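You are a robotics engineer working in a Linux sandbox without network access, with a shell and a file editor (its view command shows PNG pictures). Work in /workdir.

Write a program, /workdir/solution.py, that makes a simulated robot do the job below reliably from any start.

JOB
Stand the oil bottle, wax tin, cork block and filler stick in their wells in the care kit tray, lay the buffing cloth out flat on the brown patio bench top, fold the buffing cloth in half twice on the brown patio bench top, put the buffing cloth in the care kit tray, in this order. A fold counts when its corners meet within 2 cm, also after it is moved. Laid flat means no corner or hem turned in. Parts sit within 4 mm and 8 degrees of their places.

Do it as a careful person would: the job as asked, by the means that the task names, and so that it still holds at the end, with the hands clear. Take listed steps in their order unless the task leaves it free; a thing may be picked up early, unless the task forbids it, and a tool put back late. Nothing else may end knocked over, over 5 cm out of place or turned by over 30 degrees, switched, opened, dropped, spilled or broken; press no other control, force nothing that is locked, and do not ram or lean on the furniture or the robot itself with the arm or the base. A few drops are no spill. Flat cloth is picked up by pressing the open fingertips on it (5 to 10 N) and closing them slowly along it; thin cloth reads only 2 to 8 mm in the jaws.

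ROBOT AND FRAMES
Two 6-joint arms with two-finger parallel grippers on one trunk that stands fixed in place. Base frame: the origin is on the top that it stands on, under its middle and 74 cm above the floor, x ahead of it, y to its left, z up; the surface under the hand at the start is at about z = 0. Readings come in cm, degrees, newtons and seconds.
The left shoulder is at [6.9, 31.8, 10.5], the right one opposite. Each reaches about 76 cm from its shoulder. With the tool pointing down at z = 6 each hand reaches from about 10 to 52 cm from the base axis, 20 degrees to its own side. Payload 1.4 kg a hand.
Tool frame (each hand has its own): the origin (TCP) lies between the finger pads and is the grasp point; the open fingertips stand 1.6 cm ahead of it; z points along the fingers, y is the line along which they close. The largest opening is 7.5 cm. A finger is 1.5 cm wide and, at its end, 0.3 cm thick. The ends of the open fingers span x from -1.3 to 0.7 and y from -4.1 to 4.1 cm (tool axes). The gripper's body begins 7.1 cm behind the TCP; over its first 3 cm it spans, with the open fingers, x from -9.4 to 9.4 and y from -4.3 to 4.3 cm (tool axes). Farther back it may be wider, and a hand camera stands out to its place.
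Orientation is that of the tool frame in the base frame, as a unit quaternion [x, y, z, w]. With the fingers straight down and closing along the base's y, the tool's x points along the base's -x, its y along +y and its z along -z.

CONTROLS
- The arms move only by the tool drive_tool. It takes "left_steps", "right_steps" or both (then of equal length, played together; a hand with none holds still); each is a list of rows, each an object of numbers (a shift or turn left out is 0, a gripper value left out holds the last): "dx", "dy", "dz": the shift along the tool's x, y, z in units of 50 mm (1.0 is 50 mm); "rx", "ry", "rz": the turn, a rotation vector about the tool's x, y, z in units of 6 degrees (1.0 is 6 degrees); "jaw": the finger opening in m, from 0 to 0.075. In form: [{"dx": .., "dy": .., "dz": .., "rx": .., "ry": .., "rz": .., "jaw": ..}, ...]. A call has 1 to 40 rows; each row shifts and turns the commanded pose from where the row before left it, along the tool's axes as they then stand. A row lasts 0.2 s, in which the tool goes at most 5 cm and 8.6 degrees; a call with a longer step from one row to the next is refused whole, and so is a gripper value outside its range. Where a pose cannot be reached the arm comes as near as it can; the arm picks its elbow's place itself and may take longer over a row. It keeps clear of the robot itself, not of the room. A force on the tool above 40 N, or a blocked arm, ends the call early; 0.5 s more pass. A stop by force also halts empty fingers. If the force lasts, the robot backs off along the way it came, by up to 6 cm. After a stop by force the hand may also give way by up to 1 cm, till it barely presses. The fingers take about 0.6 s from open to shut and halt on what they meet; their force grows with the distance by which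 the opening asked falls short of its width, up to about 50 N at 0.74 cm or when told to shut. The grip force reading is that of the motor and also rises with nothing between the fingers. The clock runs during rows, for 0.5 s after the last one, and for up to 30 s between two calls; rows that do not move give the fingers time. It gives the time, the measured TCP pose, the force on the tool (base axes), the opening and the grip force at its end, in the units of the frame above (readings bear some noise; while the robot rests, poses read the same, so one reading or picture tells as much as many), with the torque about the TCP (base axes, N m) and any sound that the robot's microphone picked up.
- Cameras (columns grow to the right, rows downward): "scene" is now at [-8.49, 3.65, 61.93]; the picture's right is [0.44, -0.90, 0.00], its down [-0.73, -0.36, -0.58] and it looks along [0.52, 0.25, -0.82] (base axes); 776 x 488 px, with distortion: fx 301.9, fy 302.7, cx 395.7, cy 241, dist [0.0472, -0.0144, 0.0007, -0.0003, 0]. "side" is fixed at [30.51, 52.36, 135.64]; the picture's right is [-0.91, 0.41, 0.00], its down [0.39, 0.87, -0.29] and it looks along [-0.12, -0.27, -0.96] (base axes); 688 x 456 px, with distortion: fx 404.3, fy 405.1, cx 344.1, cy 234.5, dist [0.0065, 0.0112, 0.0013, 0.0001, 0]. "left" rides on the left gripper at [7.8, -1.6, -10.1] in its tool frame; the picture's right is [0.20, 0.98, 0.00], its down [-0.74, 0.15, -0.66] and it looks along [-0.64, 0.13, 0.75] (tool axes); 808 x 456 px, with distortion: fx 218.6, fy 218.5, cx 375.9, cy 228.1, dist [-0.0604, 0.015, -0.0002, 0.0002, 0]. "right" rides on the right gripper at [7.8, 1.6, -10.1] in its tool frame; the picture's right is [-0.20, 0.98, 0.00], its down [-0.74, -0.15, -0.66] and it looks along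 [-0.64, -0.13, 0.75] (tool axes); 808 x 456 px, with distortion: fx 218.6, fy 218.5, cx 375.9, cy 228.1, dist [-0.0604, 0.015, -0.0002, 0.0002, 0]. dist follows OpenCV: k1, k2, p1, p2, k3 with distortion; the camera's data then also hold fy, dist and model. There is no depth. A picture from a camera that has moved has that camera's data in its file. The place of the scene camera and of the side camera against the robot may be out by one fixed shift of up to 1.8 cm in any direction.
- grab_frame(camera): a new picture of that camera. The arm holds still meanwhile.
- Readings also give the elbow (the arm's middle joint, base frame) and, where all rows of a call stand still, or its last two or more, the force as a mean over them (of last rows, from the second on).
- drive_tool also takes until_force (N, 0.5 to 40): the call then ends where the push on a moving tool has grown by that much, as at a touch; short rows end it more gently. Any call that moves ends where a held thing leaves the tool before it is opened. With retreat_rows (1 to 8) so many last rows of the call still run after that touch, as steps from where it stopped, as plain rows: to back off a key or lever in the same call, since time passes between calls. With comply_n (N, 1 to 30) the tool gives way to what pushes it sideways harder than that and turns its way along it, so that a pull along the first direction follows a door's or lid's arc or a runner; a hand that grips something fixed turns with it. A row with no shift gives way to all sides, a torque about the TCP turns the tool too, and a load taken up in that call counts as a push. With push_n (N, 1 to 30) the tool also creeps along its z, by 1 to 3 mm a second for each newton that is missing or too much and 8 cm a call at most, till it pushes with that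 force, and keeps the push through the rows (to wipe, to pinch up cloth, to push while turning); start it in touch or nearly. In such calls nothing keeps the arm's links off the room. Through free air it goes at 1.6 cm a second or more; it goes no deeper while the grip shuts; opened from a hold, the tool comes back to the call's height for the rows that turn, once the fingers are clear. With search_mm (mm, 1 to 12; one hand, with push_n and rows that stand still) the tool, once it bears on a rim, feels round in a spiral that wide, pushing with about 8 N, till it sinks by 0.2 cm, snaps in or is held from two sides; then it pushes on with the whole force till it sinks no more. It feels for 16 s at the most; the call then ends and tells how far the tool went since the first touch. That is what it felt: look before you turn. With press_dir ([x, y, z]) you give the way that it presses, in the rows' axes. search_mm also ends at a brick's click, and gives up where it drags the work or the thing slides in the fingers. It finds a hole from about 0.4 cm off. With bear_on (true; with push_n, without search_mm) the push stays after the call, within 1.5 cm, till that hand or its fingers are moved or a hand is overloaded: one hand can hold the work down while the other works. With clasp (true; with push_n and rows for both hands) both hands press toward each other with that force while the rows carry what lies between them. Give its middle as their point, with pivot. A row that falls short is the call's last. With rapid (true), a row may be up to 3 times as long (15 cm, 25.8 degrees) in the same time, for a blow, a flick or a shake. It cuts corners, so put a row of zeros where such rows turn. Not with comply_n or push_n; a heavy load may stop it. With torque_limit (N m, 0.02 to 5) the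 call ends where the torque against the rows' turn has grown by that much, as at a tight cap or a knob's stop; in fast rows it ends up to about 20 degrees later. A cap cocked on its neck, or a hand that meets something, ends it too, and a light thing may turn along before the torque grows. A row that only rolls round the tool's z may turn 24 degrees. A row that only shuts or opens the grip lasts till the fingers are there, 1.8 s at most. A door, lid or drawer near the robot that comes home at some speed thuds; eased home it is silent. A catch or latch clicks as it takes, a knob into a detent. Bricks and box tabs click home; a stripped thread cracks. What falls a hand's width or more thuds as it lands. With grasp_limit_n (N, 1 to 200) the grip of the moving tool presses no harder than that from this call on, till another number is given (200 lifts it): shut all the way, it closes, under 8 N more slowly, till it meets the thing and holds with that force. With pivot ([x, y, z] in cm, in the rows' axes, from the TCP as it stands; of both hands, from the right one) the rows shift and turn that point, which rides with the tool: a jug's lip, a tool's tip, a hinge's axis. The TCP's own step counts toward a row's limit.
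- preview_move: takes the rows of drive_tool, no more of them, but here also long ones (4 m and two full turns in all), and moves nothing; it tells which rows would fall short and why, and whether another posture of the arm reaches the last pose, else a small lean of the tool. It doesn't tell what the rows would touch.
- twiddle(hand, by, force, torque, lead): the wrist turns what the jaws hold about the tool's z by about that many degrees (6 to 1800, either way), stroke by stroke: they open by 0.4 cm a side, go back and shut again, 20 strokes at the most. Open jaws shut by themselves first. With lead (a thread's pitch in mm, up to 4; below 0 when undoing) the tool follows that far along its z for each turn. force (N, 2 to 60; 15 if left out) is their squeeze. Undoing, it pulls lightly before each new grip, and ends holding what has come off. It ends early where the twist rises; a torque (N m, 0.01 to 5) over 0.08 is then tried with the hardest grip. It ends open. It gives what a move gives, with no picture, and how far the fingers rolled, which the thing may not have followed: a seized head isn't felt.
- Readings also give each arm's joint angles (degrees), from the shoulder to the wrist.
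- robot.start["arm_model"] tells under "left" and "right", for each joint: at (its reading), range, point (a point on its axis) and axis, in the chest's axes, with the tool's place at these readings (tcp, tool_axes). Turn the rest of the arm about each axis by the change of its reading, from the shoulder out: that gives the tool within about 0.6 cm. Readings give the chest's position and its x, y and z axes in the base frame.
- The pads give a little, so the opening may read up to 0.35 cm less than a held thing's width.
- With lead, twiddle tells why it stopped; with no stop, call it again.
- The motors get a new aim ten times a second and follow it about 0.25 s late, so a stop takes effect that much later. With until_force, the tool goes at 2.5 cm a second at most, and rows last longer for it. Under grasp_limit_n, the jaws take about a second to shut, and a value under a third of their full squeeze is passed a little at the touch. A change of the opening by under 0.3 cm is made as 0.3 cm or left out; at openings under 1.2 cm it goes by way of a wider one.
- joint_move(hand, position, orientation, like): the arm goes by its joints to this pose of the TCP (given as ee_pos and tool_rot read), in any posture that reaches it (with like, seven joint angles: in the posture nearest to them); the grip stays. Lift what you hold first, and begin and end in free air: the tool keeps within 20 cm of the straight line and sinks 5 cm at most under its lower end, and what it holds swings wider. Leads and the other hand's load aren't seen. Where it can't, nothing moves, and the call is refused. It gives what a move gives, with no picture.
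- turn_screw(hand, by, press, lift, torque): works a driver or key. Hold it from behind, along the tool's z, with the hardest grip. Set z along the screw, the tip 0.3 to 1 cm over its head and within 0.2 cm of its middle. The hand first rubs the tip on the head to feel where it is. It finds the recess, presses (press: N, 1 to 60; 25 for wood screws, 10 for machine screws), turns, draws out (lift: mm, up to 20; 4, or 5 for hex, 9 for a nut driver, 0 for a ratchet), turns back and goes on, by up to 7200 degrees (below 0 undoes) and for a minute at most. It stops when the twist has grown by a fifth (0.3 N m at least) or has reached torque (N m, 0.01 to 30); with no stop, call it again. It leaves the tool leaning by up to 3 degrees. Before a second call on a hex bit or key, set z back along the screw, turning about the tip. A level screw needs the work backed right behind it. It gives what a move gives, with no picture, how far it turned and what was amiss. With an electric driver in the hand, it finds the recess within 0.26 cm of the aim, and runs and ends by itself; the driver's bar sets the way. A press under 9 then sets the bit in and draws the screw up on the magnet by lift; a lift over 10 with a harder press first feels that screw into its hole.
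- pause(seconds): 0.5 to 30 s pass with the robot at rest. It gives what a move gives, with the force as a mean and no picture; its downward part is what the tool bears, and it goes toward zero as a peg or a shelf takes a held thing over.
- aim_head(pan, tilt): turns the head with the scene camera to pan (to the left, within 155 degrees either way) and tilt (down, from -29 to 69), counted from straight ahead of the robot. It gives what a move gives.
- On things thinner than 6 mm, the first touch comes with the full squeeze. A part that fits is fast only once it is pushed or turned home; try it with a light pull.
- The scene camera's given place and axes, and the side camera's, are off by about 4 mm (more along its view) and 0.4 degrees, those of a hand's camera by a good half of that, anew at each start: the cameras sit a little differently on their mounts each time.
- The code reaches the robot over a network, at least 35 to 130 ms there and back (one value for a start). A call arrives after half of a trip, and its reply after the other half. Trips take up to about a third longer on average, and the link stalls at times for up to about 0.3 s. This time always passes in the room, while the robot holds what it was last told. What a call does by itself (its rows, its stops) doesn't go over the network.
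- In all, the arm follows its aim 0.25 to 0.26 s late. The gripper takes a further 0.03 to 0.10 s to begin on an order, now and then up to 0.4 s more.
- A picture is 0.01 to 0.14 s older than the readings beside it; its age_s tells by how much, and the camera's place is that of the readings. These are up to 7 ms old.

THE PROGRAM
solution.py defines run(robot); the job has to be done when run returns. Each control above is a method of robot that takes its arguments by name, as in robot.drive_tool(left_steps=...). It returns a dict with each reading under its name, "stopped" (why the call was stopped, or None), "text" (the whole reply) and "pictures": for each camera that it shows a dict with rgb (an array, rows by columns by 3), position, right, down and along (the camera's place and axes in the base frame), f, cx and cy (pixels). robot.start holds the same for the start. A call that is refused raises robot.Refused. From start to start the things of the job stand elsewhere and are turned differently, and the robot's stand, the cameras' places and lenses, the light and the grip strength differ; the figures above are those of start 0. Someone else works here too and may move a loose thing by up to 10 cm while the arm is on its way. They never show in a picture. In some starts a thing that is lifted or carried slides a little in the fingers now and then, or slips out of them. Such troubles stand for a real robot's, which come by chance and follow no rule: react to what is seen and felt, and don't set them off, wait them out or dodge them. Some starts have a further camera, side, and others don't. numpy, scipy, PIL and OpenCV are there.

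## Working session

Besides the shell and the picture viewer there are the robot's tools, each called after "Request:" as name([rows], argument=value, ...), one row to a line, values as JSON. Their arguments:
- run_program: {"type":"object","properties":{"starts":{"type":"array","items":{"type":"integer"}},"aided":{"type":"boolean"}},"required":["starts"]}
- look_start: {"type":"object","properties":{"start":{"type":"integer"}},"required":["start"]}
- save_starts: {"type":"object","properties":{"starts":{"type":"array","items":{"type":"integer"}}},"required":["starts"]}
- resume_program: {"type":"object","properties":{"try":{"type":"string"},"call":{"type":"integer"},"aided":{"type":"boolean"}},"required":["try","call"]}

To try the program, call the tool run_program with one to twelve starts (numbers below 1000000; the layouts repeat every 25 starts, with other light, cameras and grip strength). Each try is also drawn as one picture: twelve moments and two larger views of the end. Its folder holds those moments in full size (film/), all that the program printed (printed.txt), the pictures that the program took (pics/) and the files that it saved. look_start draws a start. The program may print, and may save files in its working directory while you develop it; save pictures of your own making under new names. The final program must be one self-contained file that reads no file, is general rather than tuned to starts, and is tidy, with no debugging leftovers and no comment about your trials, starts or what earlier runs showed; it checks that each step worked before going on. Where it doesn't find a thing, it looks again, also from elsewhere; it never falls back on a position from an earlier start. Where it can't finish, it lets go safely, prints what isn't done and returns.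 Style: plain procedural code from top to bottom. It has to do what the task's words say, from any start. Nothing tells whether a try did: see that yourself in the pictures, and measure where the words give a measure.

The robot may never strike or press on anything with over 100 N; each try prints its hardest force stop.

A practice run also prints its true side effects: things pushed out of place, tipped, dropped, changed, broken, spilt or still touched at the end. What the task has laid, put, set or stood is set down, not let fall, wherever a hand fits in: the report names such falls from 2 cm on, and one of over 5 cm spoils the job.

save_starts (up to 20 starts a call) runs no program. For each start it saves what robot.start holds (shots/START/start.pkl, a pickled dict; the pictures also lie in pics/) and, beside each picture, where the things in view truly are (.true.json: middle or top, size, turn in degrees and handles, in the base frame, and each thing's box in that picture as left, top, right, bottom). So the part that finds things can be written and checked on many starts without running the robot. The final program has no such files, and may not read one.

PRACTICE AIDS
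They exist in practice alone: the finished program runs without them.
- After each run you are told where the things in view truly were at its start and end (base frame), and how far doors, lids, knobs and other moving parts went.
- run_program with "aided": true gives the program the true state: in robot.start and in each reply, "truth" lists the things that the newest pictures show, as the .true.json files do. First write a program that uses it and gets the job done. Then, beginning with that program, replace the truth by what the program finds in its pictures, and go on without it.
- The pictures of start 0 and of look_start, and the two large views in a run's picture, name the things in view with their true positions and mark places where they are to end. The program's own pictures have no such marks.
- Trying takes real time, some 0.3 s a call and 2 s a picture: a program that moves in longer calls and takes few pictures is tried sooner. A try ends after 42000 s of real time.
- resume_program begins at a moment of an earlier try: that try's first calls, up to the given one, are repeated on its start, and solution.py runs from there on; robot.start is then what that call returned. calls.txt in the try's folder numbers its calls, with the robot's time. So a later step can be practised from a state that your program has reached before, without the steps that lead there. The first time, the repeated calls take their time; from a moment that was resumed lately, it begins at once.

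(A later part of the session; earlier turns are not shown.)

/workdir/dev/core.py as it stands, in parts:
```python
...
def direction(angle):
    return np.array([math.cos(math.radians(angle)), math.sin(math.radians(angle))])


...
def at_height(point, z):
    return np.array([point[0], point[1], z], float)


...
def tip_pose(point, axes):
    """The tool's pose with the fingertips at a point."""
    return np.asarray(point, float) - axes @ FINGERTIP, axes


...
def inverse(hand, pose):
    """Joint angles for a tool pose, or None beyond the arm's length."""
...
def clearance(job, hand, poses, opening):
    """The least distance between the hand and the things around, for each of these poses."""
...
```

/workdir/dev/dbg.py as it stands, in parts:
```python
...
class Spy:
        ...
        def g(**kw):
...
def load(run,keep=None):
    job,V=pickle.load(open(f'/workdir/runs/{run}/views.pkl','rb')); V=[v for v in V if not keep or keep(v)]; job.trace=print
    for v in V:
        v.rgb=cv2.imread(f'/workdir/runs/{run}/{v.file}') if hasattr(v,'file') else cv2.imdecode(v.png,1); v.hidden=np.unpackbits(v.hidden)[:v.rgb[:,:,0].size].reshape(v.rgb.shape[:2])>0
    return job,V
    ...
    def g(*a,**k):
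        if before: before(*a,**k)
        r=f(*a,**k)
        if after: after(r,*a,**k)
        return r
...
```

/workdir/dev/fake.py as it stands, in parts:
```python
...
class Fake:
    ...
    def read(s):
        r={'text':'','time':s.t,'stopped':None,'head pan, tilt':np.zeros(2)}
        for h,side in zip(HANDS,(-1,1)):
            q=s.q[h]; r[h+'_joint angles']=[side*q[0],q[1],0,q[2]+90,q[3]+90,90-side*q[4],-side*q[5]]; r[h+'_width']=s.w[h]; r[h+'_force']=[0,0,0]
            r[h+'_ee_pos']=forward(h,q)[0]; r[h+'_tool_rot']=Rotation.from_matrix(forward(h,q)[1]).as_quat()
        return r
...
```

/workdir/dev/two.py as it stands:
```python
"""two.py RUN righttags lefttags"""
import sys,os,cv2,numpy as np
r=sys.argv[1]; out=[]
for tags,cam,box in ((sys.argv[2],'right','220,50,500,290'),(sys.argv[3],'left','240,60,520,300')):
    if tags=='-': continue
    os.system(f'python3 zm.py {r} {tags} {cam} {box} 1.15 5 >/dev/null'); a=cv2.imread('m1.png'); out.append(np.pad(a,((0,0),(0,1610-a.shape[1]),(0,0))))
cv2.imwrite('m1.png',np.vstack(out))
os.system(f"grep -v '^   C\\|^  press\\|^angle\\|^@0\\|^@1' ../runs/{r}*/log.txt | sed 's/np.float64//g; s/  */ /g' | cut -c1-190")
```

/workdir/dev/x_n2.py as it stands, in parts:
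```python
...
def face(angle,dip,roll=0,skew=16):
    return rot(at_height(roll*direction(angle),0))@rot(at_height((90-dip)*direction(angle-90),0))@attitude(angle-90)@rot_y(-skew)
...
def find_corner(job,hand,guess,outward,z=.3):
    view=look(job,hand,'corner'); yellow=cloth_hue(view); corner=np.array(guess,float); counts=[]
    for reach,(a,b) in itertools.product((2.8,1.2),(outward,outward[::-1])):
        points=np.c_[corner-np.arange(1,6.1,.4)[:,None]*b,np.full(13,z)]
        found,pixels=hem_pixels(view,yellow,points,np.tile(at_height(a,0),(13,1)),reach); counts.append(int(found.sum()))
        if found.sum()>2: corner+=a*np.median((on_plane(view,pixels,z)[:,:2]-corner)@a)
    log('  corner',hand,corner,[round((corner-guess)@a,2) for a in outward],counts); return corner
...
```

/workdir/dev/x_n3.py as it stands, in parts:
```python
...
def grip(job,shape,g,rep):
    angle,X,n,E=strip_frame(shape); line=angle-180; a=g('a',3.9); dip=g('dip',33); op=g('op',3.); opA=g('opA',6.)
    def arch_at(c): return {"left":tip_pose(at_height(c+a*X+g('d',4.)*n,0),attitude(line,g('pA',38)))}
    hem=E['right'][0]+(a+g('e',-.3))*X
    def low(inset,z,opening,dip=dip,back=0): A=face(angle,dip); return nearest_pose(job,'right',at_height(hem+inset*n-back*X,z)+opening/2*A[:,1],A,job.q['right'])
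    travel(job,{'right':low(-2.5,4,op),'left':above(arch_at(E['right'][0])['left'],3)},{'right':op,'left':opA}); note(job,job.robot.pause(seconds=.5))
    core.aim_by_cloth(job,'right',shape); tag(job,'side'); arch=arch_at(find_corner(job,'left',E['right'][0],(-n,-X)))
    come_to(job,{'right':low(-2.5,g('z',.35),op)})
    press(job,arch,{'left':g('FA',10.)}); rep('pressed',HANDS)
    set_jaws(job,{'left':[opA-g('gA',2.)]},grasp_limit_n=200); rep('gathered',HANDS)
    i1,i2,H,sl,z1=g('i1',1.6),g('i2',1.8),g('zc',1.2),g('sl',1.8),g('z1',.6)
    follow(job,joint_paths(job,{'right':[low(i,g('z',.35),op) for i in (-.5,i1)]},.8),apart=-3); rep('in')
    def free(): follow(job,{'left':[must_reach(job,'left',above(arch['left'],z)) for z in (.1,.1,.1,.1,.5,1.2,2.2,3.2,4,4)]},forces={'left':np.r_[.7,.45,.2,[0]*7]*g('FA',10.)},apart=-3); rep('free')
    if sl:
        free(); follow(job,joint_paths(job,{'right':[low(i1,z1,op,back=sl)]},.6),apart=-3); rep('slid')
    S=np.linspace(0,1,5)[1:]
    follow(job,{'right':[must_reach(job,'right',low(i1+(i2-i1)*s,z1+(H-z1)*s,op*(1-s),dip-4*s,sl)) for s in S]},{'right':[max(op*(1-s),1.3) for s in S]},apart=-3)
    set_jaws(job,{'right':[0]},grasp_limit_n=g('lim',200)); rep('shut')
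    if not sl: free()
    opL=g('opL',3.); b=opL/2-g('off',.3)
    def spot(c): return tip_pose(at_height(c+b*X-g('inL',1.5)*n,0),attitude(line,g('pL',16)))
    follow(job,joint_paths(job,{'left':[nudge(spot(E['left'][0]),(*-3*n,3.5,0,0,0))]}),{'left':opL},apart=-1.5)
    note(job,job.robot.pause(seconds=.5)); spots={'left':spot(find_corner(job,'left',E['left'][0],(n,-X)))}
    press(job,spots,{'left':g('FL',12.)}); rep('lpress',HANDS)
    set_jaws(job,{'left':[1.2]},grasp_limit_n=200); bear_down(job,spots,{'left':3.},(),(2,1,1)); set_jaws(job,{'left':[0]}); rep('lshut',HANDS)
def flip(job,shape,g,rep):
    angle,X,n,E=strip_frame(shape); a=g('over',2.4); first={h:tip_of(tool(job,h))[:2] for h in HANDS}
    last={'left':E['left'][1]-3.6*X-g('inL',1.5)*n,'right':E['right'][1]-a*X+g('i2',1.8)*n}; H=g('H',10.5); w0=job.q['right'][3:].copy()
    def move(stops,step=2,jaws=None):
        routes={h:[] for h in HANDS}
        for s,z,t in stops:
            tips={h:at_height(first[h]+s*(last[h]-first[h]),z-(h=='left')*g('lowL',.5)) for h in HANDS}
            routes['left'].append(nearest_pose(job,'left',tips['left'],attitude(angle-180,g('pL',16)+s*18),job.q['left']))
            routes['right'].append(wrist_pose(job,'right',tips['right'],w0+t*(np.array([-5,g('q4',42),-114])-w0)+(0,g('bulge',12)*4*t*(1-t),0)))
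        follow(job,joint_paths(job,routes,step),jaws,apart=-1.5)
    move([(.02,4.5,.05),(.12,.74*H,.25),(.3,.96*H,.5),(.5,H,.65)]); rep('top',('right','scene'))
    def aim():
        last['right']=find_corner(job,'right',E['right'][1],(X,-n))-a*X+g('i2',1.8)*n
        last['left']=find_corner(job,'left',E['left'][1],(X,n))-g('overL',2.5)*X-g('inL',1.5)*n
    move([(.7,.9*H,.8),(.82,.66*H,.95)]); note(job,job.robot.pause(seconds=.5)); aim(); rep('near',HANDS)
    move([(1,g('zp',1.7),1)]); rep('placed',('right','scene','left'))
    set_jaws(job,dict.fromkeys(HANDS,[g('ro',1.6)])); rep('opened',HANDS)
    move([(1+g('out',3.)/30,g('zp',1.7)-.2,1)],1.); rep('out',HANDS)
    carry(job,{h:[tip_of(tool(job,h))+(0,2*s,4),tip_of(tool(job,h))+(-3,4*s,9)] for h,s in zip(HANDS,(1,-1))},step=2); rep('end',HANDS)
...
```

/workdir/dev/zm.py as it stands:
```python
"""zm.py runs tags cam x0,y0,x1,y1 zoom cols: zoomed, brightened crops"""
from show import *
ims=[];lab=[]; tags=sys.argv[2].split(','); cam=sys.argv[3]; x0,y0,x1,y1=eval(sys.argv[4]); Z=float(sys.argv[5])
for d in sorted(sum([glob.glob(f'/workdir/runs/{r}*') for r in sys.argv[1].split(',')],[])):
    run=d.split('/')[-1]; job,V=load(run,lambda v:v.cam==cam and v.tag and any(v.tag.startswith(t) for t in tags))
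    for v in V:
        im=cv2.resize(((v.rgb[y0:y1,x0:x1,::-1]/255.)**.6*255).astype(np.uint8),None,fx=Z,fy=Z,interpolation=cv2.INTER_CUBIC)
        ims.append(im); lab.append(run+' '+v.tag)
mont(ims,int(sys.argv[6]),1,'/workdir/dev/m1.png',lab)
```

```bash
cd /workdir/dev; python3 two.py 172 gathered,in,free,slid,shut,top,placed,opened,out,end pressed,lpress,lshut,placed,out
```

```text
VARIANT run='125_start130',call=7
aim right [ 0.89 -1.04 0. ] [ 0.06 0.05 -0.04 0.05] 56 0.2
 corner left [ 22.05 -32.82] [(-0.0), (0.43)] [0, 13, 0, 13]
pressed B [ 57.2 -25.1 0.2] rel [-0.6 0.4 0.1] [-35.4 -0.7 0.2] [-35.1 -0.7 -0.1] MAX 35.4 | held-tip [-3.3 0.9 -1.4] [-3. 0.8 -1.7] z 1.8 w [6.04, 2.98] 
gathered B [ 56.4 -25.4 0.3] rel [-0.6 0.3 0.1] [-34.4 -0.6 0. ] [-34.4 -0.4 -0.2] MAX 34.4 | held-tip [-3.3 0.9 -1.5] [-3.2 1.1 -1.7] z 1.8 w [4.04, 2.98] 
in B [ 56.4 -25.4 0.3] rel [-0.6 0.3 0.1] [-34.4 -0.4 1.2] [-33.4 -0.2 1.2] MAX 34.4 | held-tip [-3.4 -2.3 -0.2] [-2.4 -2.1 -0.2] z 1.7 w [4.04, 3.0] 
free B [ 56.4 -25.4 0.3] rel [-0.6 0.3 0.1] [-34.8 -0.3 0.2] [-33.3 -0.3 0.7] MAX 34.8 | held-tip [-3.8 -2.4 -1.3] [-2.4 -2.4 -0.8] z 1.8 w [4.04, 2.98] 
slid B [ 56.4 -25.5 0.3] rel [-0.6 0.4 0.1] [-35.5 0.5 2. ] [-34. 0.8 1.9] MAX 35.6 | held-tip [-2.8 -2.2 0.3] [-1.3 -1.9 0.2] z 2.0 w [4.04, 3.0] 
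shut B [ 56.2 -25.6 0.2] rel [-0.6 0.3 0.1] [-35.5 0.1 2. ] [-33.1 0.6 1.4] MAX 35.6 | held-tip [-2.9 -1.8 0.9] [-0.5 -1.3 0.3] z 1.3 w [4.04, 0.34] 
 corner left [ 17.81 -17.27] [(-1.46), (1.4)] [13, 11, 13, 11]
lpress B [ 56.1 -25.6 0.3] rel [-0.6 0.3 0.1] [-35.4 0.1 2. ] [-33.1 0.5 1.3] MAX 35.5 | held-tip [-2.9 -1.8 1. ] [-0.6 -1.4 0.3] z 1.3 w [3.01, 0.34] 
lshut B [ 55. -24.6 0.3] rel [-0.6 0.3 0.1] [-34.6 -0.9 2. ] [-32.2 -0.6 1.5] MAX 34.7 | held-tip [-2.9 -1.6 0.9] [-0.5 -1.3 0.4] z 1.4 w [0.26, 0.33] 
top B [ 55. -24.5 0.2] rel [-0.6 0.3 0.1] [-15.5 -0.5 14. ] [-16.2 -0.1 11.9] MAX 20.9 | held-tip [ 0.4 -1.1 3.5] [-0.4 -0.7 1.4] z 10.7 w [0.26, 0.32] 
 corner right [ 57.55 -24.91] [(0.0), (-0.45)] [0, 7, 0, 7]
 corner left [51.25 -8.1 ] [(-2.42), (0.92)] [13, 13, 13, 13]
near B [ 55.1 -24.5 0.2] rel [-0.7 0.4 0.1] [-4.1 -0.4 10. ] [-5.8 0.3 9. ] MAX 10.8 | held-tip [ 1.9 -1.2 2.8] [ 0.2 -0.4 1.8] z 7.4 w [0.26, 0.32] 
placed B [ 55.2 -24.4 0.3] rel [-0.5 0.4 0.1] [1.5 0.7 4.9] [-0.2 1.4 3.9] MAX 5.2 | held-tip [ 2. -0.6 2.7] [0.3 0.1 1.7] z 2.5 w [0.26, 0.33] 
opened B [ 55.2 -24.4 0.3] rel [-0.5 0.4 0.1] [1.7 1.1 4.8] [-0.4 1.4 3.7] MAX 5.2 | held-tip [ 2. -0.1 2.7] [-0.1 0.3 1.6] z 2.4 w [1.54, 1.63] 
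out B [ 55.2 -24.4 0.2] rel [-0.5 0.3 0.1] [3. 0.8 1.7] [2.1 1. 1.1] MAX 3.9 | held-tip [-0.3 0.1 -0.4] [-1.3 0.3 -1. ] z 2.3 w [1.54, 1.63] 
end B [ 55.2 -24.3 0.1] rel [-0.5 0.3 0.2] [3.5 0.6 0. ] [2.3 1.3 0.2] MAX 4.1 | held-tip [ 4. 3.5 -10.7] [ 2.9 4.2 -10.5] z 10.8 w [1.54, 1.63] 
@2 fold call 70 t 786 open 0.27 cover 0.29 sides [18.9 19.2 19.3 17.9] gaps [2. 0.5 0.6 0.4] pairs [0.7 1.4 2.7 3.1 3.5 4.1] w [1.54, 1.63]
```

View /workdir/dev/m1.png

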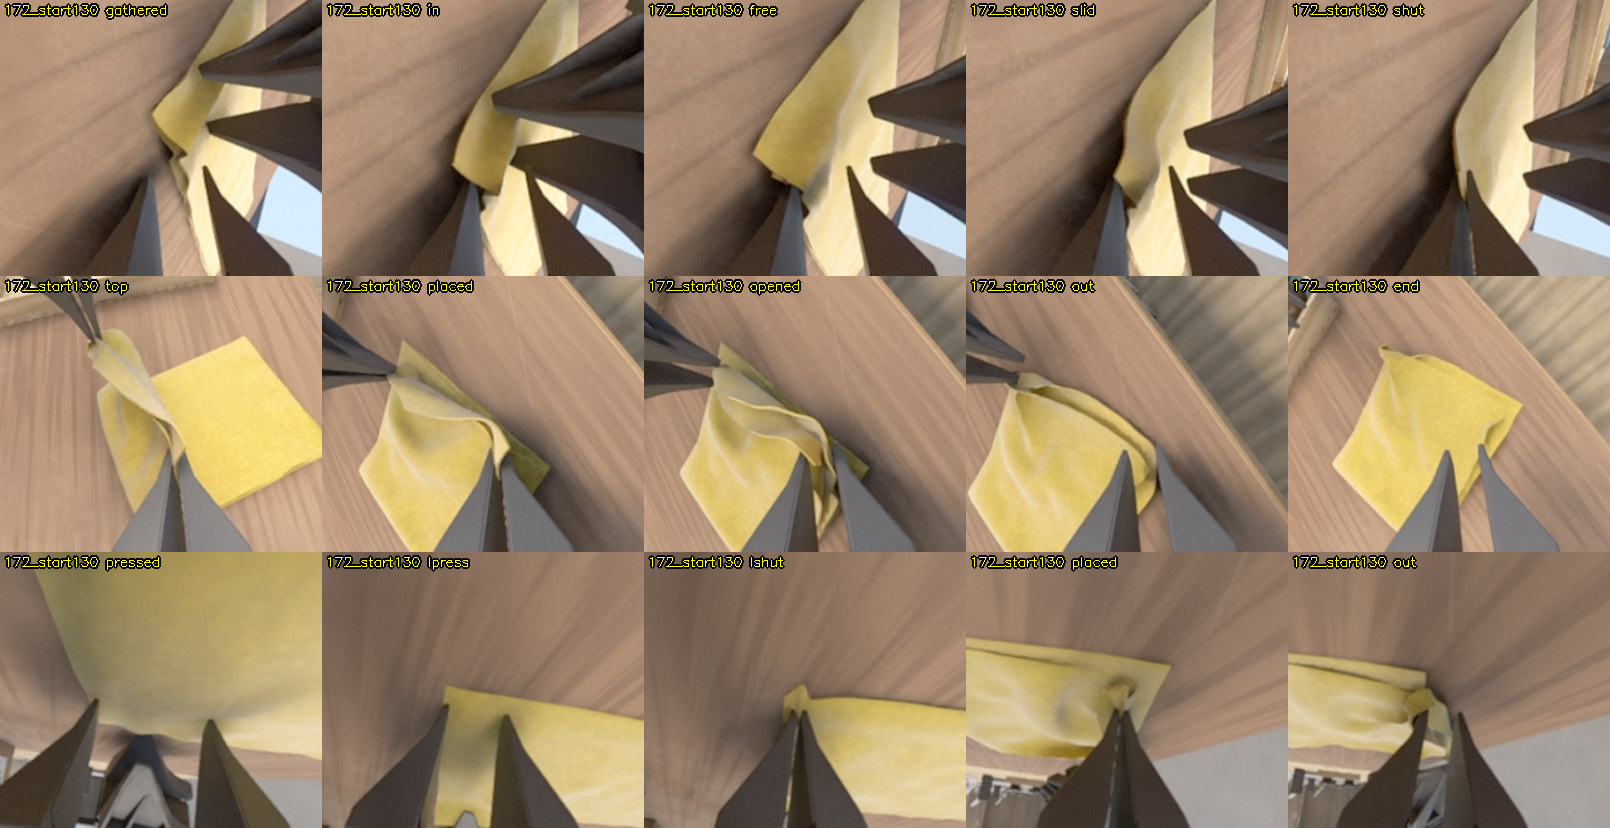

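```bash
cd /workdir/dev; cat src/20_hand.py; cat t122.py; sed -n '/^def joints_for/,/^def [a-z]*(/p;/^def joint_low/,/^def [a-z]*(/p' src/10_geometry.py | head -60
```

```text
# --------------------------------------------------------------------------- the hand's shape


def box_corners(xs, ys, zs):
    return np.array([(x, y, z) for x in xs for y in ys for z in zs], float)


def finger_corners(side, opening):
    """The corners of a finger in the tool's frame: four at its tip, then four at its root."""
    inner = side * opening / 2
    return np.r_[box_corners((-1.2, 0.6), (inner, inner + side * 0.35), (1.6,)),
                 box_corners((-6.2, 1.8), (inner, inner + side * 2.1), (-6.6,))]


def hide_hand(view, mount, opening):
    """Mark the pixels that show the camera's own gripper."""
    body = box_corners((-9.4, 1.2), (-6.0, 6.0), (-7.1, -9.0))
    mask = np.zeros(view.hidden.shape, np.uint8)
    for corners in (finger_corners(1, opening), finger_corners(-1, opening), body):
        cv2.fillConvexPoly(mask, cv2.convexHull(project(view, corners, mount).astype(np.int32)), 1)
    view.hidden = cv2.dilate(mask, np.ones((17, 17))) > 0
    view.hidden[int(project(view, body, mount)[:, 1].min()) + 40:] = True


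def hand_points(job, hand, opening):
    """Points all over the fingers, what they hold, the gripper's body and its camera, in the tool's frame."""
    points = [job.load[hand], box_corners(np.linspace(-9.4, 1.2, 7), np.linspace(-4.8, 4.8, 7), (-7.1, -10.0, -13.0)),
              box_corners((-8.0, -4.4, -0.8), (-3.5, 0.0, 3.5), (-16.0, -19.0)),
              job.mount[hand][0] + box_corners(*[(-1.7, 0.0, 1.7)] * 3)]
    for side in (-1, 1):
        tip, root = finger_corners(side, opening).reshape(2, 4, 3)
        for share in np.linspace(0, 1, 8):
            level = tip + (root - tip) * share
            points += [level, (level[:2] + level[2:]) / 2]
    return np.concatenate(points)


def distance_to(thing, points):
    """How far points are from a thing: a cylinder or a box, with its pose at the middle of its foot."""
    local = (points - thing.pose[0]) @ thing.pose[1]
    if len(thing.size) == 1:
        beyond = np.stack([np.linalg.norm(local[..., :2], axis=-1) - thing.size[0],
                           np.abs(local[..., 2] - thing.height / 2) - thing.height / 2], -1)
    else:
        beyond = np.abs(local) - (*thing.size, thing.height)
    return np.linalg.norm(np.maximum(beyond, 0), axis=-1) + np.minimum(beyond.max(-1), 0)


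def obstacles(job):
    """The camera's pole, the arms' feet, the tray's walls and the parts as far as they are known, these with a berth."""
    things = [SimpleNamespace(pose=(at_height(centre, 0), np.eye(3)), size=(radius,), height=height) for centre, radius, height in (
        ((0, 0), 2.5, 70.0), ((0, 0), 5.0, 14.0), (ARM_BASE["left"], 7.4, 17.0), (ARM_BASE["right"], 7.4, 17.0))]
    things += [SimpleNamespace(pose=compose(job.tray, (at_height(centre, 0), np.eye(3))), size=half, height=TRAY_HEIGHT)
               for centre, half in TRAY_WALLS if job.tray]
    return things + [SimpleNamespace(pose=job.places[part.name], size=np.add(part.size, 0.4), height=part.height + 0.5)
                     for part in PARTS if part.name in job.places]


def wrist_motor(q, pose):
    """The middle of the motor that stands out from the wrist."""
    return place_points(pose, -TOOL_OFFSET) + rot_z(q[0]) @ rot_y(sum(q[1:4])) @ (5.6, 0, -0.9)


def clearance(job, hand, poses, opening):
    """The least distance between the hand and the things around, for each of these poses."""
    points = hand_points(job, hand, opening)
    may_touch = (points[:, 2] > -3) & (np.arange(len(points)) >= len(job.load[hand]))
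    points = np.array([place_points(pose, points) for pose in poses])
    joints = [inverse(hand, pose) for pose in poses]
    motors = np.array([pose[0] + 30 * UP if q is None else wrist_motor(q, pose) for q, pose in zip(joints, poses)])
    return np.min([points[:, ~may_touch, 2].min(1)] + [np.minimum(distance_to(thing, points).min(1), distance_to(thing, motors) - 3.4)
                                                       for thing in obstacles(job)], axis=0)


def arm_gap(job, q):
    """The room between the two arms at these joint angles, each taken as a string of balls."""
    radii, clouds = np.r_[[5.0] * 7, 7.0, 6.5, 5.5, [4.5] * 3, 3.7, 4.2, 4.2, 4.0, 3.7, 2.6, 2.2], []
    for hand in HANDS:
        elbow, wrist, pose = chain(hand, q[hand])
        gripper = [(-4.4, 0, -16.6), (-4.4, 0, -12.1), (-4.4, 0, -8.1), (-2, 0, -4.1), (0, 0, 0), job.mount[hand][0]]
        clouds.append(np.r_[np.linspace(ARM_BASE[hand] + SHOULDER_OUT * rot_z(q[hand][0])[:, 0], elbow, 7),
                            np.linspace(elbow, wrist, 7)[1:], [wrist_motor(q[hand], pose)], place_points(pose, gripper)])
    return (np.linalg.norm(clouds[0][:, None] - clouds[1], axis=-1) - radii[:, None] - radii).min()
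from fake import *
import x_n2
job=pickle.load(open('/workdir/runs/125_start130/job_7.pkl','rb')); job.trace=lambda *a:None; job.hook=lambda *a:None; job.on_cloth=True; job.edge=62; job.aim=dict.fromkeys(HANDS,np.zeros(3)); F=Fake(job); x_n2.log=print
def strip(a,c): return shape_of([np.array(c)+s*17.9*direction(a-90)+t*8.9*direction(a) for s,t in ((1,1),(1,-1),(-1,-1),(-1,1))])
sh=strip(98,(37.6,-20)); park(job)
def rep(t,c=0): R=np.concatenate(F.rows); F.rows=[]; print(t.ljust(9),R[-1,:6].round(1),'gap %.1f clear'%R[:,6].min(),R[:,7:9].min(0).round(1),job.q['right'].round(),job.q['left'].round(),(tool(job,'right')[1]@x_n2.face(102,0).T@-at_height(direction(12),0)@rot_z(12)).round(2)); F.rows=[R[-1:]]
g=lambda k,d:d
x_n2.grip(job,sh,g,rep); x_n2.flip(job,sh,g,rep); x_n2.release(job,sh,g,rep)
def joint_low(height):
    """The joints' lower limits for a tool at this height; high up, the arm mustn't be quite stretched."""
    return JOINT_LOW + (0, 0, np.clip((height - 14) / 2.5, 0, 12), 0, 0, 0)


def joints_for(job, hand, pose, margin=2.5):
def joints_for(job, hand, pose, margin=2.5):
    """The joint readings at which the tool really has this pose, or None if it can't get there."""
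    """The joint readings at which the tool really has this pose, or None if it can't get there."""
    q = inverse(hand, (pose[0] - job.errors[hand][6:9], pose[1]))
    q = inverse(hand, (pose[0] - job.errors[hand][6:9], pose[1]))
    if q is None:
    if q is None:
        return None
        return None
    q = q - job.errors[hand][:6]
    q = q - job.errors[hand][:6]
    return q if np.all(q > joint_low(pose[0][2]) + margin) and np.all(q < JOINT_HIGH - margin) else None
    return q if np.all(q > joint_low(pose[0][2]) + margin) and np.all(q < JOINT_HIGH - margin) else None




# --------------------------------------------------------------------------- cameras
# --------------------------------------------------------------------------- cameras




def given_pose(picture):
def given_pose(picture):
    u, _, v = np.linalg.svd(np.array([picture["right"], picture["down"], picture["along"]]).T)
    u, _, v = np.linalg.svd(np.array([picture["right"], picture["down"], picture["along"]]).T)
    return np.array(picture["position"], float), u @ v
    return np.array(picture["position"], float), u @ v




def make_view(picture):
def make_view(picture):
    """A picture with its lens and its camera's pose."""
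    """A picture with its lens and its camera's pose."""
    return SimpleNamespace(
    return SimpleNamespace(
        rgb=np.ascontiguousarray(picture["rgb"]), pose=given_pose(picture), given=given_pose(picture),
        rgb=np.ascontiguousarray(picture["rgb"]), pose=given_pose(picture), given=given_pose(picture),
        focal=np.array([picture["f"], picture.get("fy", picture["f"])]),
        focal=np.array([picture["f"], picture.get("fy", picture["f"])]),
        centre=np.array([picture["cx"], picture["cy"]]),
        centre=np.array([picture["cx"], picture["cy"]]),
        dist=np.array(picture.get("dist", np.zeros(5)), float), hidden=np.zeros(picture["rgb"].shape[:2], bool))
        dist=np.array(picture.get("dist", np.zeros(5)), float), hidden=np.zeros(picture["rgb"].shape[:2], bool))




def project(view, points, pose=None):
def project(view, points, pose=None):
```

```bash
cd /workdir/dev; python3 zm.py 172,170 pressed,gathered,in,free,slid,lifted,shut right 300,140,440,260 2.8 4
```

```text
(no output)
```

View /workdir/dev/m1.png

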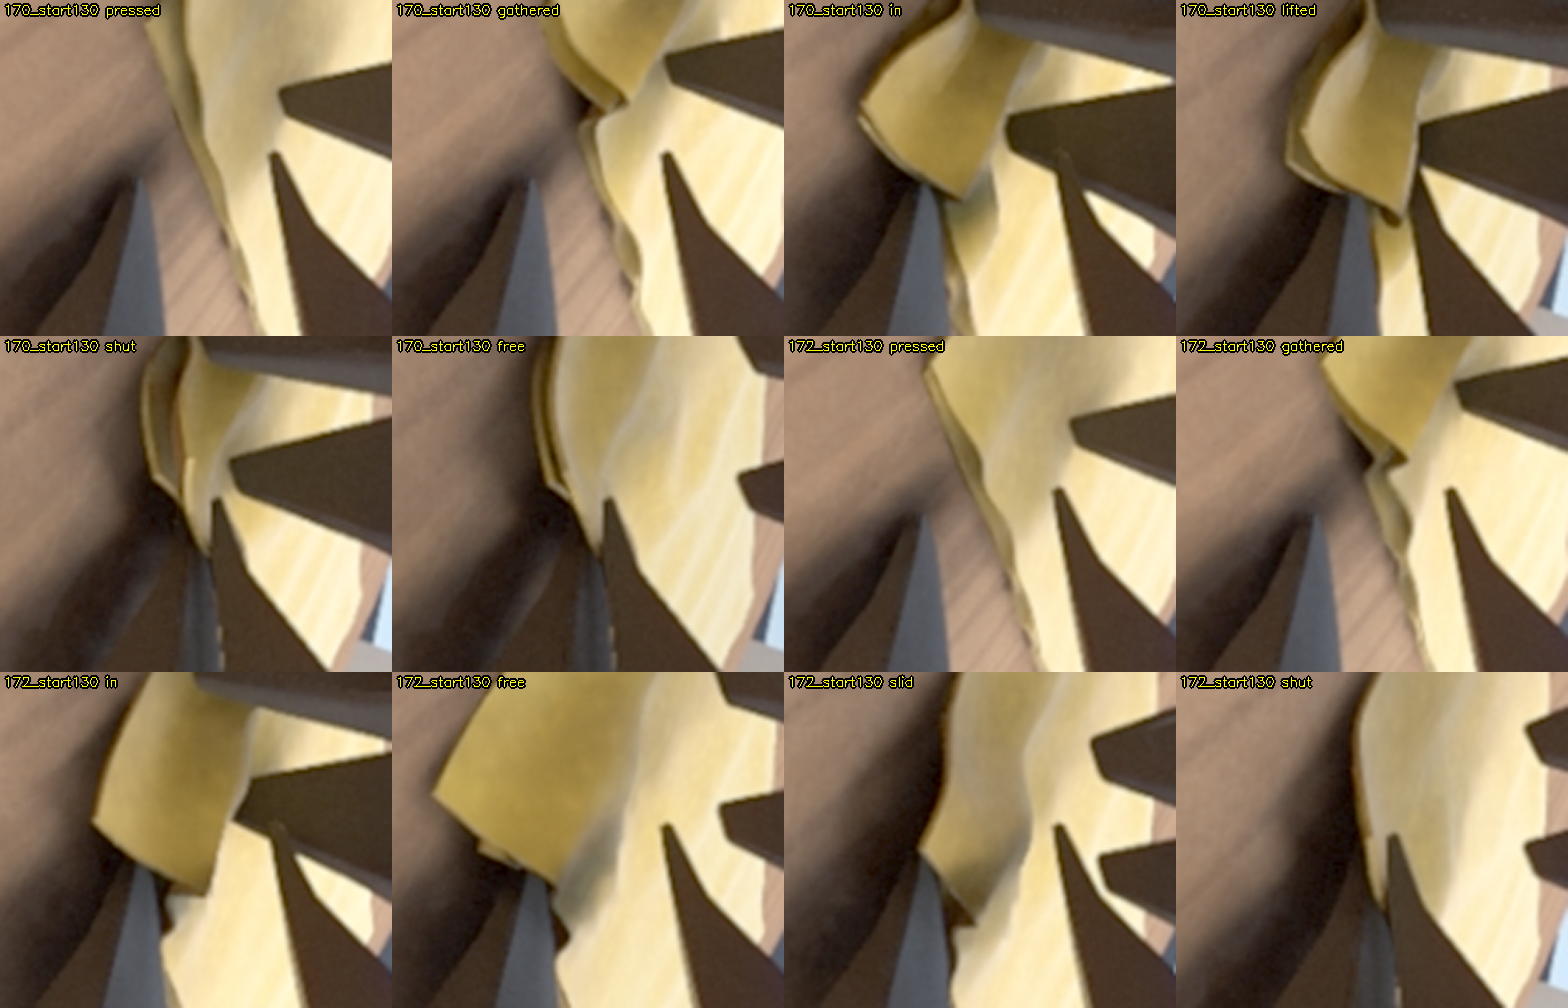

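```bash
cd /workdir/dev; cat > t123.py <<'EOF'
from fake import *
import x_n2
job=pickle.load(open('/workdir/runs/125_start130/job_7.pkl','rb')); job.trace=lambda *a:None; job.hook=lambda *a:None; job.on_cloth=True; job.edge=62; job.aim=dict.fromkeys(HANDS,np.zeros(3)); F=Fake(job)
job.errors['right'][:9]=0
for angle,c in ((100,(37,-21)),(105,(37,-21)),(110,(37,-21)),(100,(37,-18)),(105,(37,-18)),(110,(36,-18)),(95,(37,-18)),(100,(34,-18))):
    X,n=direction(angle-90),direction(angle); hem=np.array(c)-(17.6-3.6)*X-8.8*n; print(angle,c,hem.round(1))
    for dip,op in ((33,3),(26,4),(22,5),(18,6)):
        out=[]
        for skew in (0,8,16,24,32):
            A=x_n2.face(angle,dip,skew=skew); P=[tip_pose(at_height(hem+i*n,.35)+op/2*A[:,1],A) for i in (-2.5,1.8)]; Q=[inverse('right',p) for p in P]
            out.append('none' if any(q is None for q in Q) else '%s %.1f'%(Q[0][[0,2,3,4,5]].round().astype(int),clearance(job,'right',P,op).min()))
        print('  ',dip,op,' | '.join(out))
EOF
python3 t123.py
```

```text
100 (37, -21) [ 24.7 -32.1]
   33 3 [-35  16  -4  37  61] 1.8 | [-39  21  -8  41  62] 1.7 | [-43  26 -12  45  62] 1.5 | [-47  31 -16  50  63] 0.2 | [-51  37 -21  54  63] -1.3
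   26 4 [-36  13   2  39  67] 1.2 | [-40  18  -2  43  67] 1.1 | [-44  23  -5  47  68] 1.0 | [-48  28  -9  51  68] 0.6 | [-52  33 -13  56  69] -1.0
   22 5 [-36  11   6  40  70] 0.9 | [-40  16   3  44  71] 0.8 | [-44  21  -1  48  71] 0.7 | [-48  26  -5  52  71] 0.5 | [-52  31  -8  57  72] -0.8
   18 6 [-37   9  10  40  74] 0.5 | [-41  14   7  45  74] 0.4 | [-45  19   4  49  74] 0.4 | [-49  24   0  53  75] 0.2 | [-53  29  -4  57  75] -0.6
105 (37, -21) [ 25.8 -33.1]
   33 3 [-33   9   0  34  64] 1.8 | [-37  14  -4  39  64] 1.7 | [-40  19  -8  43  65] 1.5 | [-44  24 -12  48  66] 1.3 | [-48  29 -16  52  66] 0.9
   26 4 [-34   5   7  36  69] 1.2 | [-38  10   3  41  70] 1.1 | [-42  15   0  45  70] 1.0 | [-45  20  -4  49  71] 0.8 | [-49  25  -8  54  71] 0.6
   22 5 [-34   4  11  37  72] 0.9 | [-38   8   7  41  73] 0.8 | [-42  13   4  46  73] 0.7 | [-46  18   0  50  73] 0.5 | [-50  23  -3  55  74] 0.4
   18 6 [-35   2  15  38  75] 0.5 | [-39   6  12  42  76] 0.4 | [-42  11   8  46  76] 0.4 | [-46  16   5  51  76] 0.2 | [-50  21   1  55  77] 0.1
110 (37, -21) [ 26.9 -34.1]
   33 3 [-31   2   4  32  66] 1.8 | [-35   7   1  37  67] 1.7 | [-38  12  -3  41  68] 1.5 | [-42  17  -7  46  69] 1.3 | [-46  22 -11  51  69] 1.0
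   26 4 [-32  -2  11  34  71] 1.2 | [-36   2   8  38  72] 1.1 | [-39   7   4  43  72] 1.0 | [-43  12   1  47  73] 0.8 | [-47  18  -3  52  74] 0.6
   22 5 [-32  -4  16  35  74] 0.9 | [-36   0  12  39  74] 0.8 | [-40   5   9  43  75] 0.7 | [-43  10   5  48  75] 0.5 | [-47  15   2  53  76] 0.4
   18 6 [-33  -7  20  35  77] 0.5 | [-36  -2  17  40  77] 0.4 | [-40   3  13  44  78] 0.4 | [-44   8  10  49  78] 0.2 | [-47  13   7  53  78] 0.1
100 (37, -18) [ 24.7 -29.1]
   33 3 [-30  22  -9  40  57] 1.8 | [-34  27 -13  44  57] 1.7 | [-38  32 -18  48  57] 0.4 | [-42  38 -23  52  57] -1.0 | [-46  44 -28  57  56] -2.6
   26 4 [-31  18  -2  42  64] 1.2 | [-35  24  -6  46  63] 1.1 | [-39  29 -11  51  63] 0.8 | [-43  34 -15  55  63] -0.8 | [-47  40 -20  59  63] -2.3
   22 5 [-32  17   2  44  67] 0.9 | [-36  22  -2  48  67] 0.8 | [-40  27  -6  52  67] 0.7 | [-44  32 -11  56  67] -0.6 | [-48  38 -15  60  67] -2.1
   18 6 [-33  15   6  44  71] 0.5 | [-37  20   2  48  71] 0.4 | [-41  25  -2  53  71] 0.4 | [-45  30  -6  57  71] -0.5 | [-49  36 -10  61  71] -1.9
105 (37, -18) [ 25.8 -30.1]
   33 3 [-28  15  -4  38  60] 1.8 | [-32  20  -9  42  60] 1.7 | [-36  25 -13  46  60] 1.5 | [-40  31 -18  51  60] 0.8 | [-44  36 -22  55  60] -0.6
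   26 4 [-30  11   3  40  66] 1.2 | [-33  16  -1  44  66] 1.1 | [-37  21  -6  48  66] 1.0 | [-41  27 -10  53  66] 0.8 | [-45  32 -14  57  66] -0.3
   22 5 [-30   9   7  41  70] 0.9 | [-34  14   3  45  70] 0.8 | [-38  19  -1  49  70] 0.7 | [-42  25  -5  54  70] 0.5 | [-46  30 -10  58  70] -0.1
   18 6 [-31   7  11  42  73] 0.5 | [-35  12   7  46  73] 0.4 | [-38  17   4  50  73] 0.4 | [-42  23   0  54  73] 0.2 | [-46  28  -4  59  73] 0.1
110 (36, -18) [ 25.9 -31.1]
   33 3 [-27  10  -1  35  63] 1.8 | [-31  15  -4  39  64] 1.7 | [-35  20  -8  43  65] 1.5 | [-39  25 -12  48  65] 1.3 | [-43  30 -16  53  66] 0.6
   26 4 [-29   6   6  37  69] 1.2 | [-32  11   3  41  69] 1.1 | [-36  16  -1  45  70] 1.0 | [-40  21  -5  50  70] 0.8 | [-44  26  -9  54  71] 0.6
   22 5 [-29   4  10  37  72] 0.9 | [-33   9   7  42  72] 0.8 | [-37  14   3  46  73] 0.7 | [-40  19   0  50  73] 0.5 | [-44  24  -4  55  74] 0.4
   18 6 [-30   2  14  38  75] 0.5 | [-33   7  11  42  76] 0.4 | [-37  12   8  47  76] 0.4 | [-41  17   4  51  76] 0.2 | [-45  22   1  55  77] 0.1
95 (37, -18) [ 23.8 -28. ]
   33 3 [-31  29 -14  42  54] 1.8 | [-35  34 -18  46  53] 0.1 | [-40  40 -23  50  53] -1.3 | [-44  45 -28  54  52] -3.0 | [-48  51 -33  58  52] -4.6
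   26 4 [-33  26  -7  45  61] 1.2 | [-37  31 -12  49  60] 0.4 | [-41  36 -16  53  60] -1.1 | [-46  42 -21  57  60] -2.6 | [-50  47 -25  61  59] -4.4
   22 5 [-34  24  -3  46  65] 0.9 | [-38  29  -7  50  65] 0.6 | [-42  34 -11  54  64] -1.0 | [-46  40 -16  58  64] -2.5 | [-51  45 -20  62  63] -4.2
   18 6 [-34  22   1  47  69] 0.5 | [-39  27  -3  51  69] 0.4 | [-43  33  -7  55  69] -0.8 | [-47  38 -11  59  68] -2.3 | [-51  43 -15  63  68] -4.0
100 (34, -18) [ 21.7 -29.1]
   33 3 [-33  28 -10  38  60] 1.1 | [-38  33 -14  42  61] -0.6 | [-42  38 -17  45  62] -2.3 | [-47  42 -20  49  63] -3.9 | [-52  47 -23  53  65] -5.3
   26 4 [-35  25  -4  40  66] 1.2 | [-39  30  -7  44  67] -0.1 | [-44  34 -11  47  68] -1.8 | [-48  39 -14  51  69] -3.5 | [-53  44 -17  55  70] -4.9
   22 5 [-35  24   0  41  70] 0.9 | [-40  28  -3  44  70] 0.2 | [-44  33  -7  48  71] -1.6 | [-49  37 -10  52  72] -3.3 | [-54  42 -13  55  73] -4.8
   18 6 [-36  22   3  41  73] 0.5 | [-40  27   1  45  74] 0.4 | [-45  31  -2  49  74] -1.3 | [-50  35  -5  52  75] -3.1 | [-54  40  -8  56  76] -4.7
```

```bash
cd /workdir/dev; python3 - <<'EOF'
s=open('x_n3.py').read()
s=s.replace("""        last['right']=find_corner(job,'right',E['right'][1],(X,-n))-a*X+g('i2',1.8)*n
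        last['left']=find_corner(job,'left',E['left'][1],(X,n))-g('overL',2.5)*X-g('inL',1.5)*n
""","""        c=find_corner(job,'left',E['left'][1]-2*X,(X,n)); last['left']=c-g('overL',3.)*X-g('inL',1.5)*n
        last['right']=find_corner(job,'right',E['right'][1]+c-E['left'][1],(X,-n))-a*X+g('i3',1.)*n
""")
s=s.replace("E['left'][1]-3.6*X","E['left'][1]-5*X").replace("E['right'][1]-a*X+g('i2',1.8)*n}","E['right'][1]-(a+2)*X+g('i2',1.8)*n}").replace("(.82,.66*H,.95)","(.9,.66*H,.95)")
s=s.replace("g('a',3.9)","g('a',4.4)").replace("g('dip',33)","g('dip',24)").replace("g('op',3.)","g('op',4.5)").replace("g('opA',6.)","g('opA',7.)").replace("g('e',-.3)","g('e',-.7)").replace("g('sl',1.8)","g('sl',0)").replace("g('over',2.4)","g('over',4.3)").replace("dip-4*s,sl","dip+(g('dip2',30)-dip)*s,sl").replace("g('zc',1.2)","g('zc',1.5)").replace("g('z1',.6)","g('z1',.4)")
open('x_n3.py','w').write(s)
EOF
cp x_n3.py ../solution.py; echo "run='125_start130',call=7" > queue.txt
```

```text
(no output)
```

Request:
resume_program(try="163_start130", call=357, aided=true)

```text
start 130: the program ran to its end; ended at 780 s after 68 calls; force stops 0; side effects: none; picture: runs/173_start130/film.png
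truly, at the start (base frame, cm): worktop oil bottle middle [50.2, 34.7, 5.2], turned 119.0 degrees; wax tin middle [39.8, -10.5, 1.9], turned -20.0 degrees; cork block middle [54.2, 0.0, 1.9], turned 137.0 degrees; filler stick middle [59.3, 22.9, 3.4], turned 0.0 degrees; buffing cloth middle [9.4, 66.1, 2.1], its own corners [[22.5, 68.5, 0.4], [10.2, 70.7, 0.1], [-3.1, 69.0, 0.1], [5.3, 56.1, 0.1]], 20% lying open; brown patio bench top top [27.0, -15.0, 0.0], turned -90.0 degrees; care kit tray top [28.6, 17.0, 0.6], turned -90.0 degrees; care kit tray middle [32.5, 17.0, 1.8], turned 90.0 degrees
truly, at the end (base frame, cm): worktop oil bottle middle [44.8, 8.1, 5.8], turned 58.0 degrees; wax tin middle [44.5, 14.8, 2.5], turned -19.0 degrees; cork block middle [44.6, 21.9, 2.5], turned -90.0 degrees; filler stick middle [44.7, 26.8, 4.0], turned -13.0 degrees; buffing cloth middle [45.9, -18.7, 0.4], its own corners [[57.2, -25.1, 0.1], [54.7, -24.2, 0.2], [55.3, -24.4, 0.1], [56.4, -25.3, 1.0]], 28% lying open; brown patio bench top top [27.0, -15.0, 0.0], turned -90.0 degrees; care kit tray top [28.6, 17.0, 0.6], turned -90.0 degrees; care kit carton middle [4.5, -61.0, 5.5], turned 96.0 degrees
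```

```bash
cd /workdir/dev; python3 two.py 173 gathered,in,shut,free,lshut,top,placed,opened,out,end pressed,lpress,lshut,placed,out
```

```text
VARIANT run='125_start130',call=7
aim right [ 0.84 -1.16 0. ] [ 0.11 0.11 -0.08 0.09] 57 0.3
 corner left [ 21.94 -32.64] [(-0.0), (0.51)] [0, 13, 0, 13]
pressed B [ 57.2 -25.2 0.2] rel [-0.5 0.4 0.1] [-35.6 -0.5 0.6] [-35.1 -0.7 0. ] MAX 35.6 | held-tip [-3.8 1.1 -1.8] [-3.3 0.9 -2.4] z 2.6 w [6.97, 4.54] 
gathered B [ 56.2 -25.7 0.2] rel [-0.6 0.3 0.2] [-34.9 -0.1 0.6] [-34.8 -0.1 0. ] MAX 35.0 | held-tip [-4.3 1.3 -1.8] [-4.1 1.2 -2.4] z 2.6 w [5.04, 4.54] 
in B [ 56.2 -25.7 0.2] rel [-0.6 0.3 0.2] [-34.8 0. 1.3] [-33.8 -0.2 0.1] MAX 34.9 | held-tip [-4.2 -2.4 -1.3] [-3.1 -2.6 -2.5] z 2.8 w [5.04, 4.53] 
shut B [ 56.2 -25.7 0.2] rel [-0.6 0.3 0.2] [-34.9 0. 1.3] [-33.5 -0.2 -0.1] MAX 35.0 | held-tip [-4.3 -2.1 0. ] [-2.9 -2.3 -1.4] z 1.5 w [5.04, 0.29] 
free B [ 56.2 -25.7 0.2] rel [-0.6 0.3 0.2] [-34.7 -0.4 0.6] [-33.6 -0.2 -0.1] MAX 34.7 | held-tip [-4.1 -2.6 -0.7] [-2.9 -2.4 -1.4] z 1.5 w [5.04, 0.29] 
 corner left [ 17.9 -17.2] [(-1.52), (1.46)] [13, 11, 13, 11]
lpress B [ 56.2 -25.7 0.3] rel [-0.6 0.3 0.1] [-34.6 -0.4 0.4] [-33.5 -0.3 -0.2] MAX 34.6 | held-tip [-4. -2.6 -0.8] [-2.8 -2.5 -1.4] z 1.5 w [3.01, 0.29] 
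lshut B [ 55.1 -24.5 0.2] rel [-0.6 0.3 0.1] [-34. -1.6 0.7] [-32.7 -1.6 -0.1] MAX 34.1 | held-tip [-4.2 -2.4 -0.6] [-2.9 -2.4 -1.4] z 1.5 w [0.26, 0.29] 
top B [ 55.3 -24.4 0.2] rel [-0.6 0.3 0.1] [-19.8 -0.1 14.5] [-19.6 -0.2 12.7] MAX 24.6 | held-tip [-2.7 -0.7 4.1] [-2.4 -0.8 2.3] z 10.6 w [0.26, 0.29] 
 corner left [51.56 -8.05] [(-0.23), (0.86)] [13, 13, 13, 13]
 corner right [ 54.58 -25.72] [(-0.8), (0.45)] [13, 13, 13, 13]
near B [ 55.3 -24.4 0.2] rel [-0.6 0.3 0.1] [-7.1 1. 12.2] [-7.8 0.7 10.8] MAX 14.1 | held-tip [-0.2 0.6 5.1] [-1. 0.3 3.7] z 7.3 w [0.26, 0.29] 
placed B [ 55.3 -24.3 0.2] rel [-0.7 0.2 0.1] [-4.2 0.8 7.1] [-5.4 0.6 5.7] MAX 8.3 | held-tip [0.9 0.6 5. ] [-0.2 0.4 3.6] z 2.3 w [0.26, 0.29] 
opened B [ 55.3 -24.3 0.2] rel [-0.7 0.2 0.1] [-3.4 1.7 6. ] [-4.1 2.3 5.7] MAX 7.4 | held-tip [1.7 1.6 4. ] [1. 2.2 3.7] z 2.2 w [1.54, 1.57] 
out B [ 55.3 -24.3 0.1] rel [-0.6 0.2 0.2] [1.4 0.3 3.4] [0.3 0.1 3.6] MAX 3.8 | held-tip [4. 0.7 1.5] [3. 0.5 1.7] z 2.0 w [1.54, 1.57] 
end B [ 55.3 -24.4 0.1] rel [-0.5 0.3 0.1] [ 1.7 -1.1 0. ] [ 0.9 -1.1 0.9] MAX 2.7 | held-tip [ 8.1 2.8 -10.4] [ 7.3 2.7 -9.5] z 10.5 w [1.54, 1.57] 
@2 fold call 68 t 780 open 0.28 cover 0.30 sides [20.1 19.4 17.7 19.3] gaps [2.9 0.7 0.7 0.1] pairs [0.6 1.2 1.7 2. 2.2 2.7] w [1.54, 1.57]
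```

View /workdir/dev/m1.png

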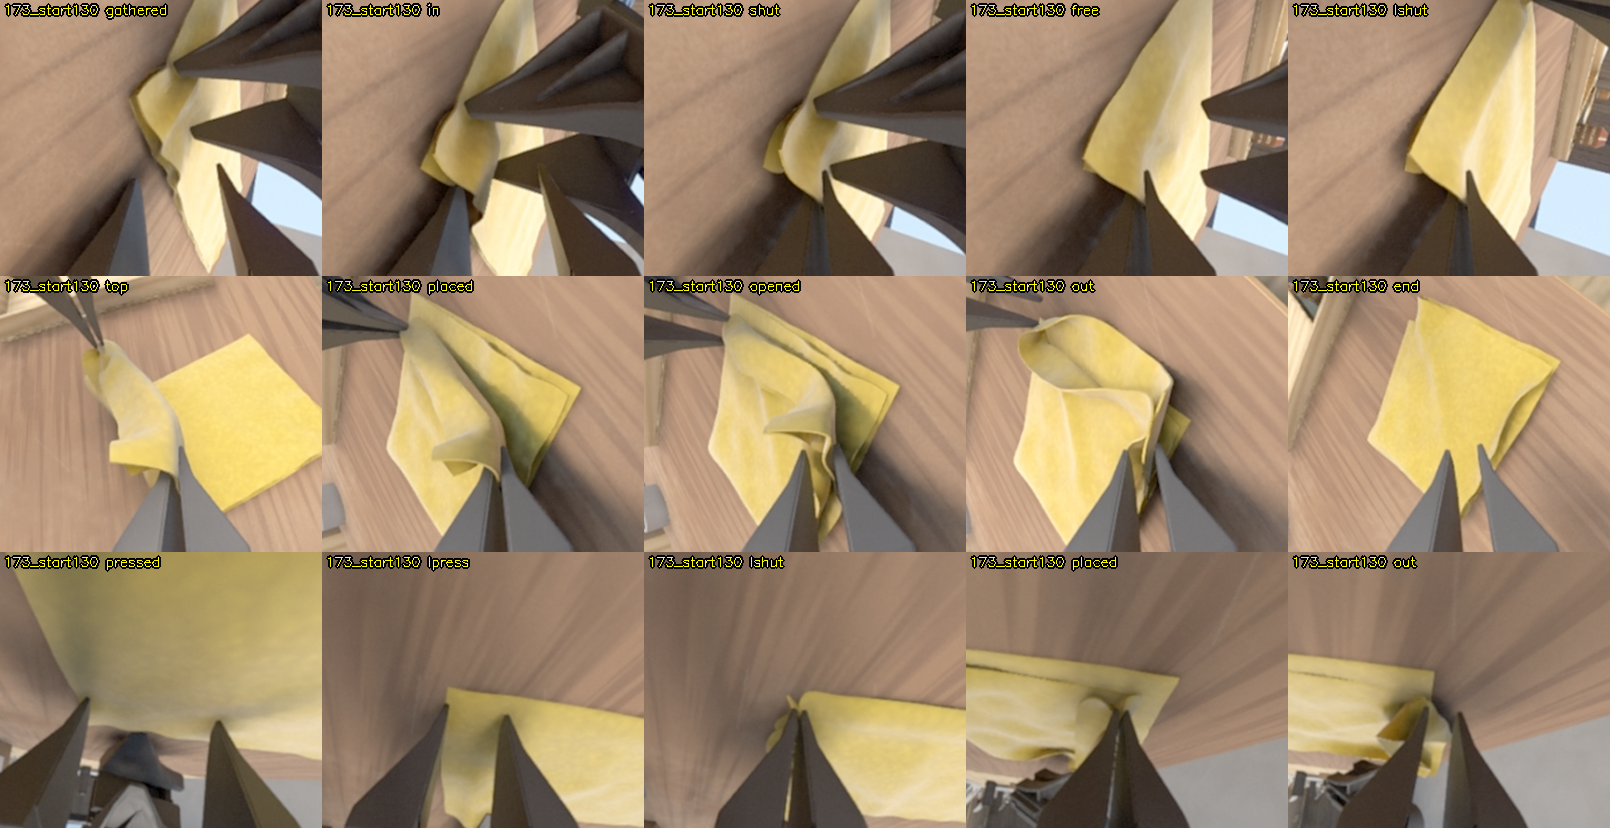

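```bash
cd /workdir/dev; echo "run='125_start130',call=7,d=2,opA=6.2,a=4.4,e=-.5,out=5,over=4.6" > queue.txt
```

```text
(no output)
```

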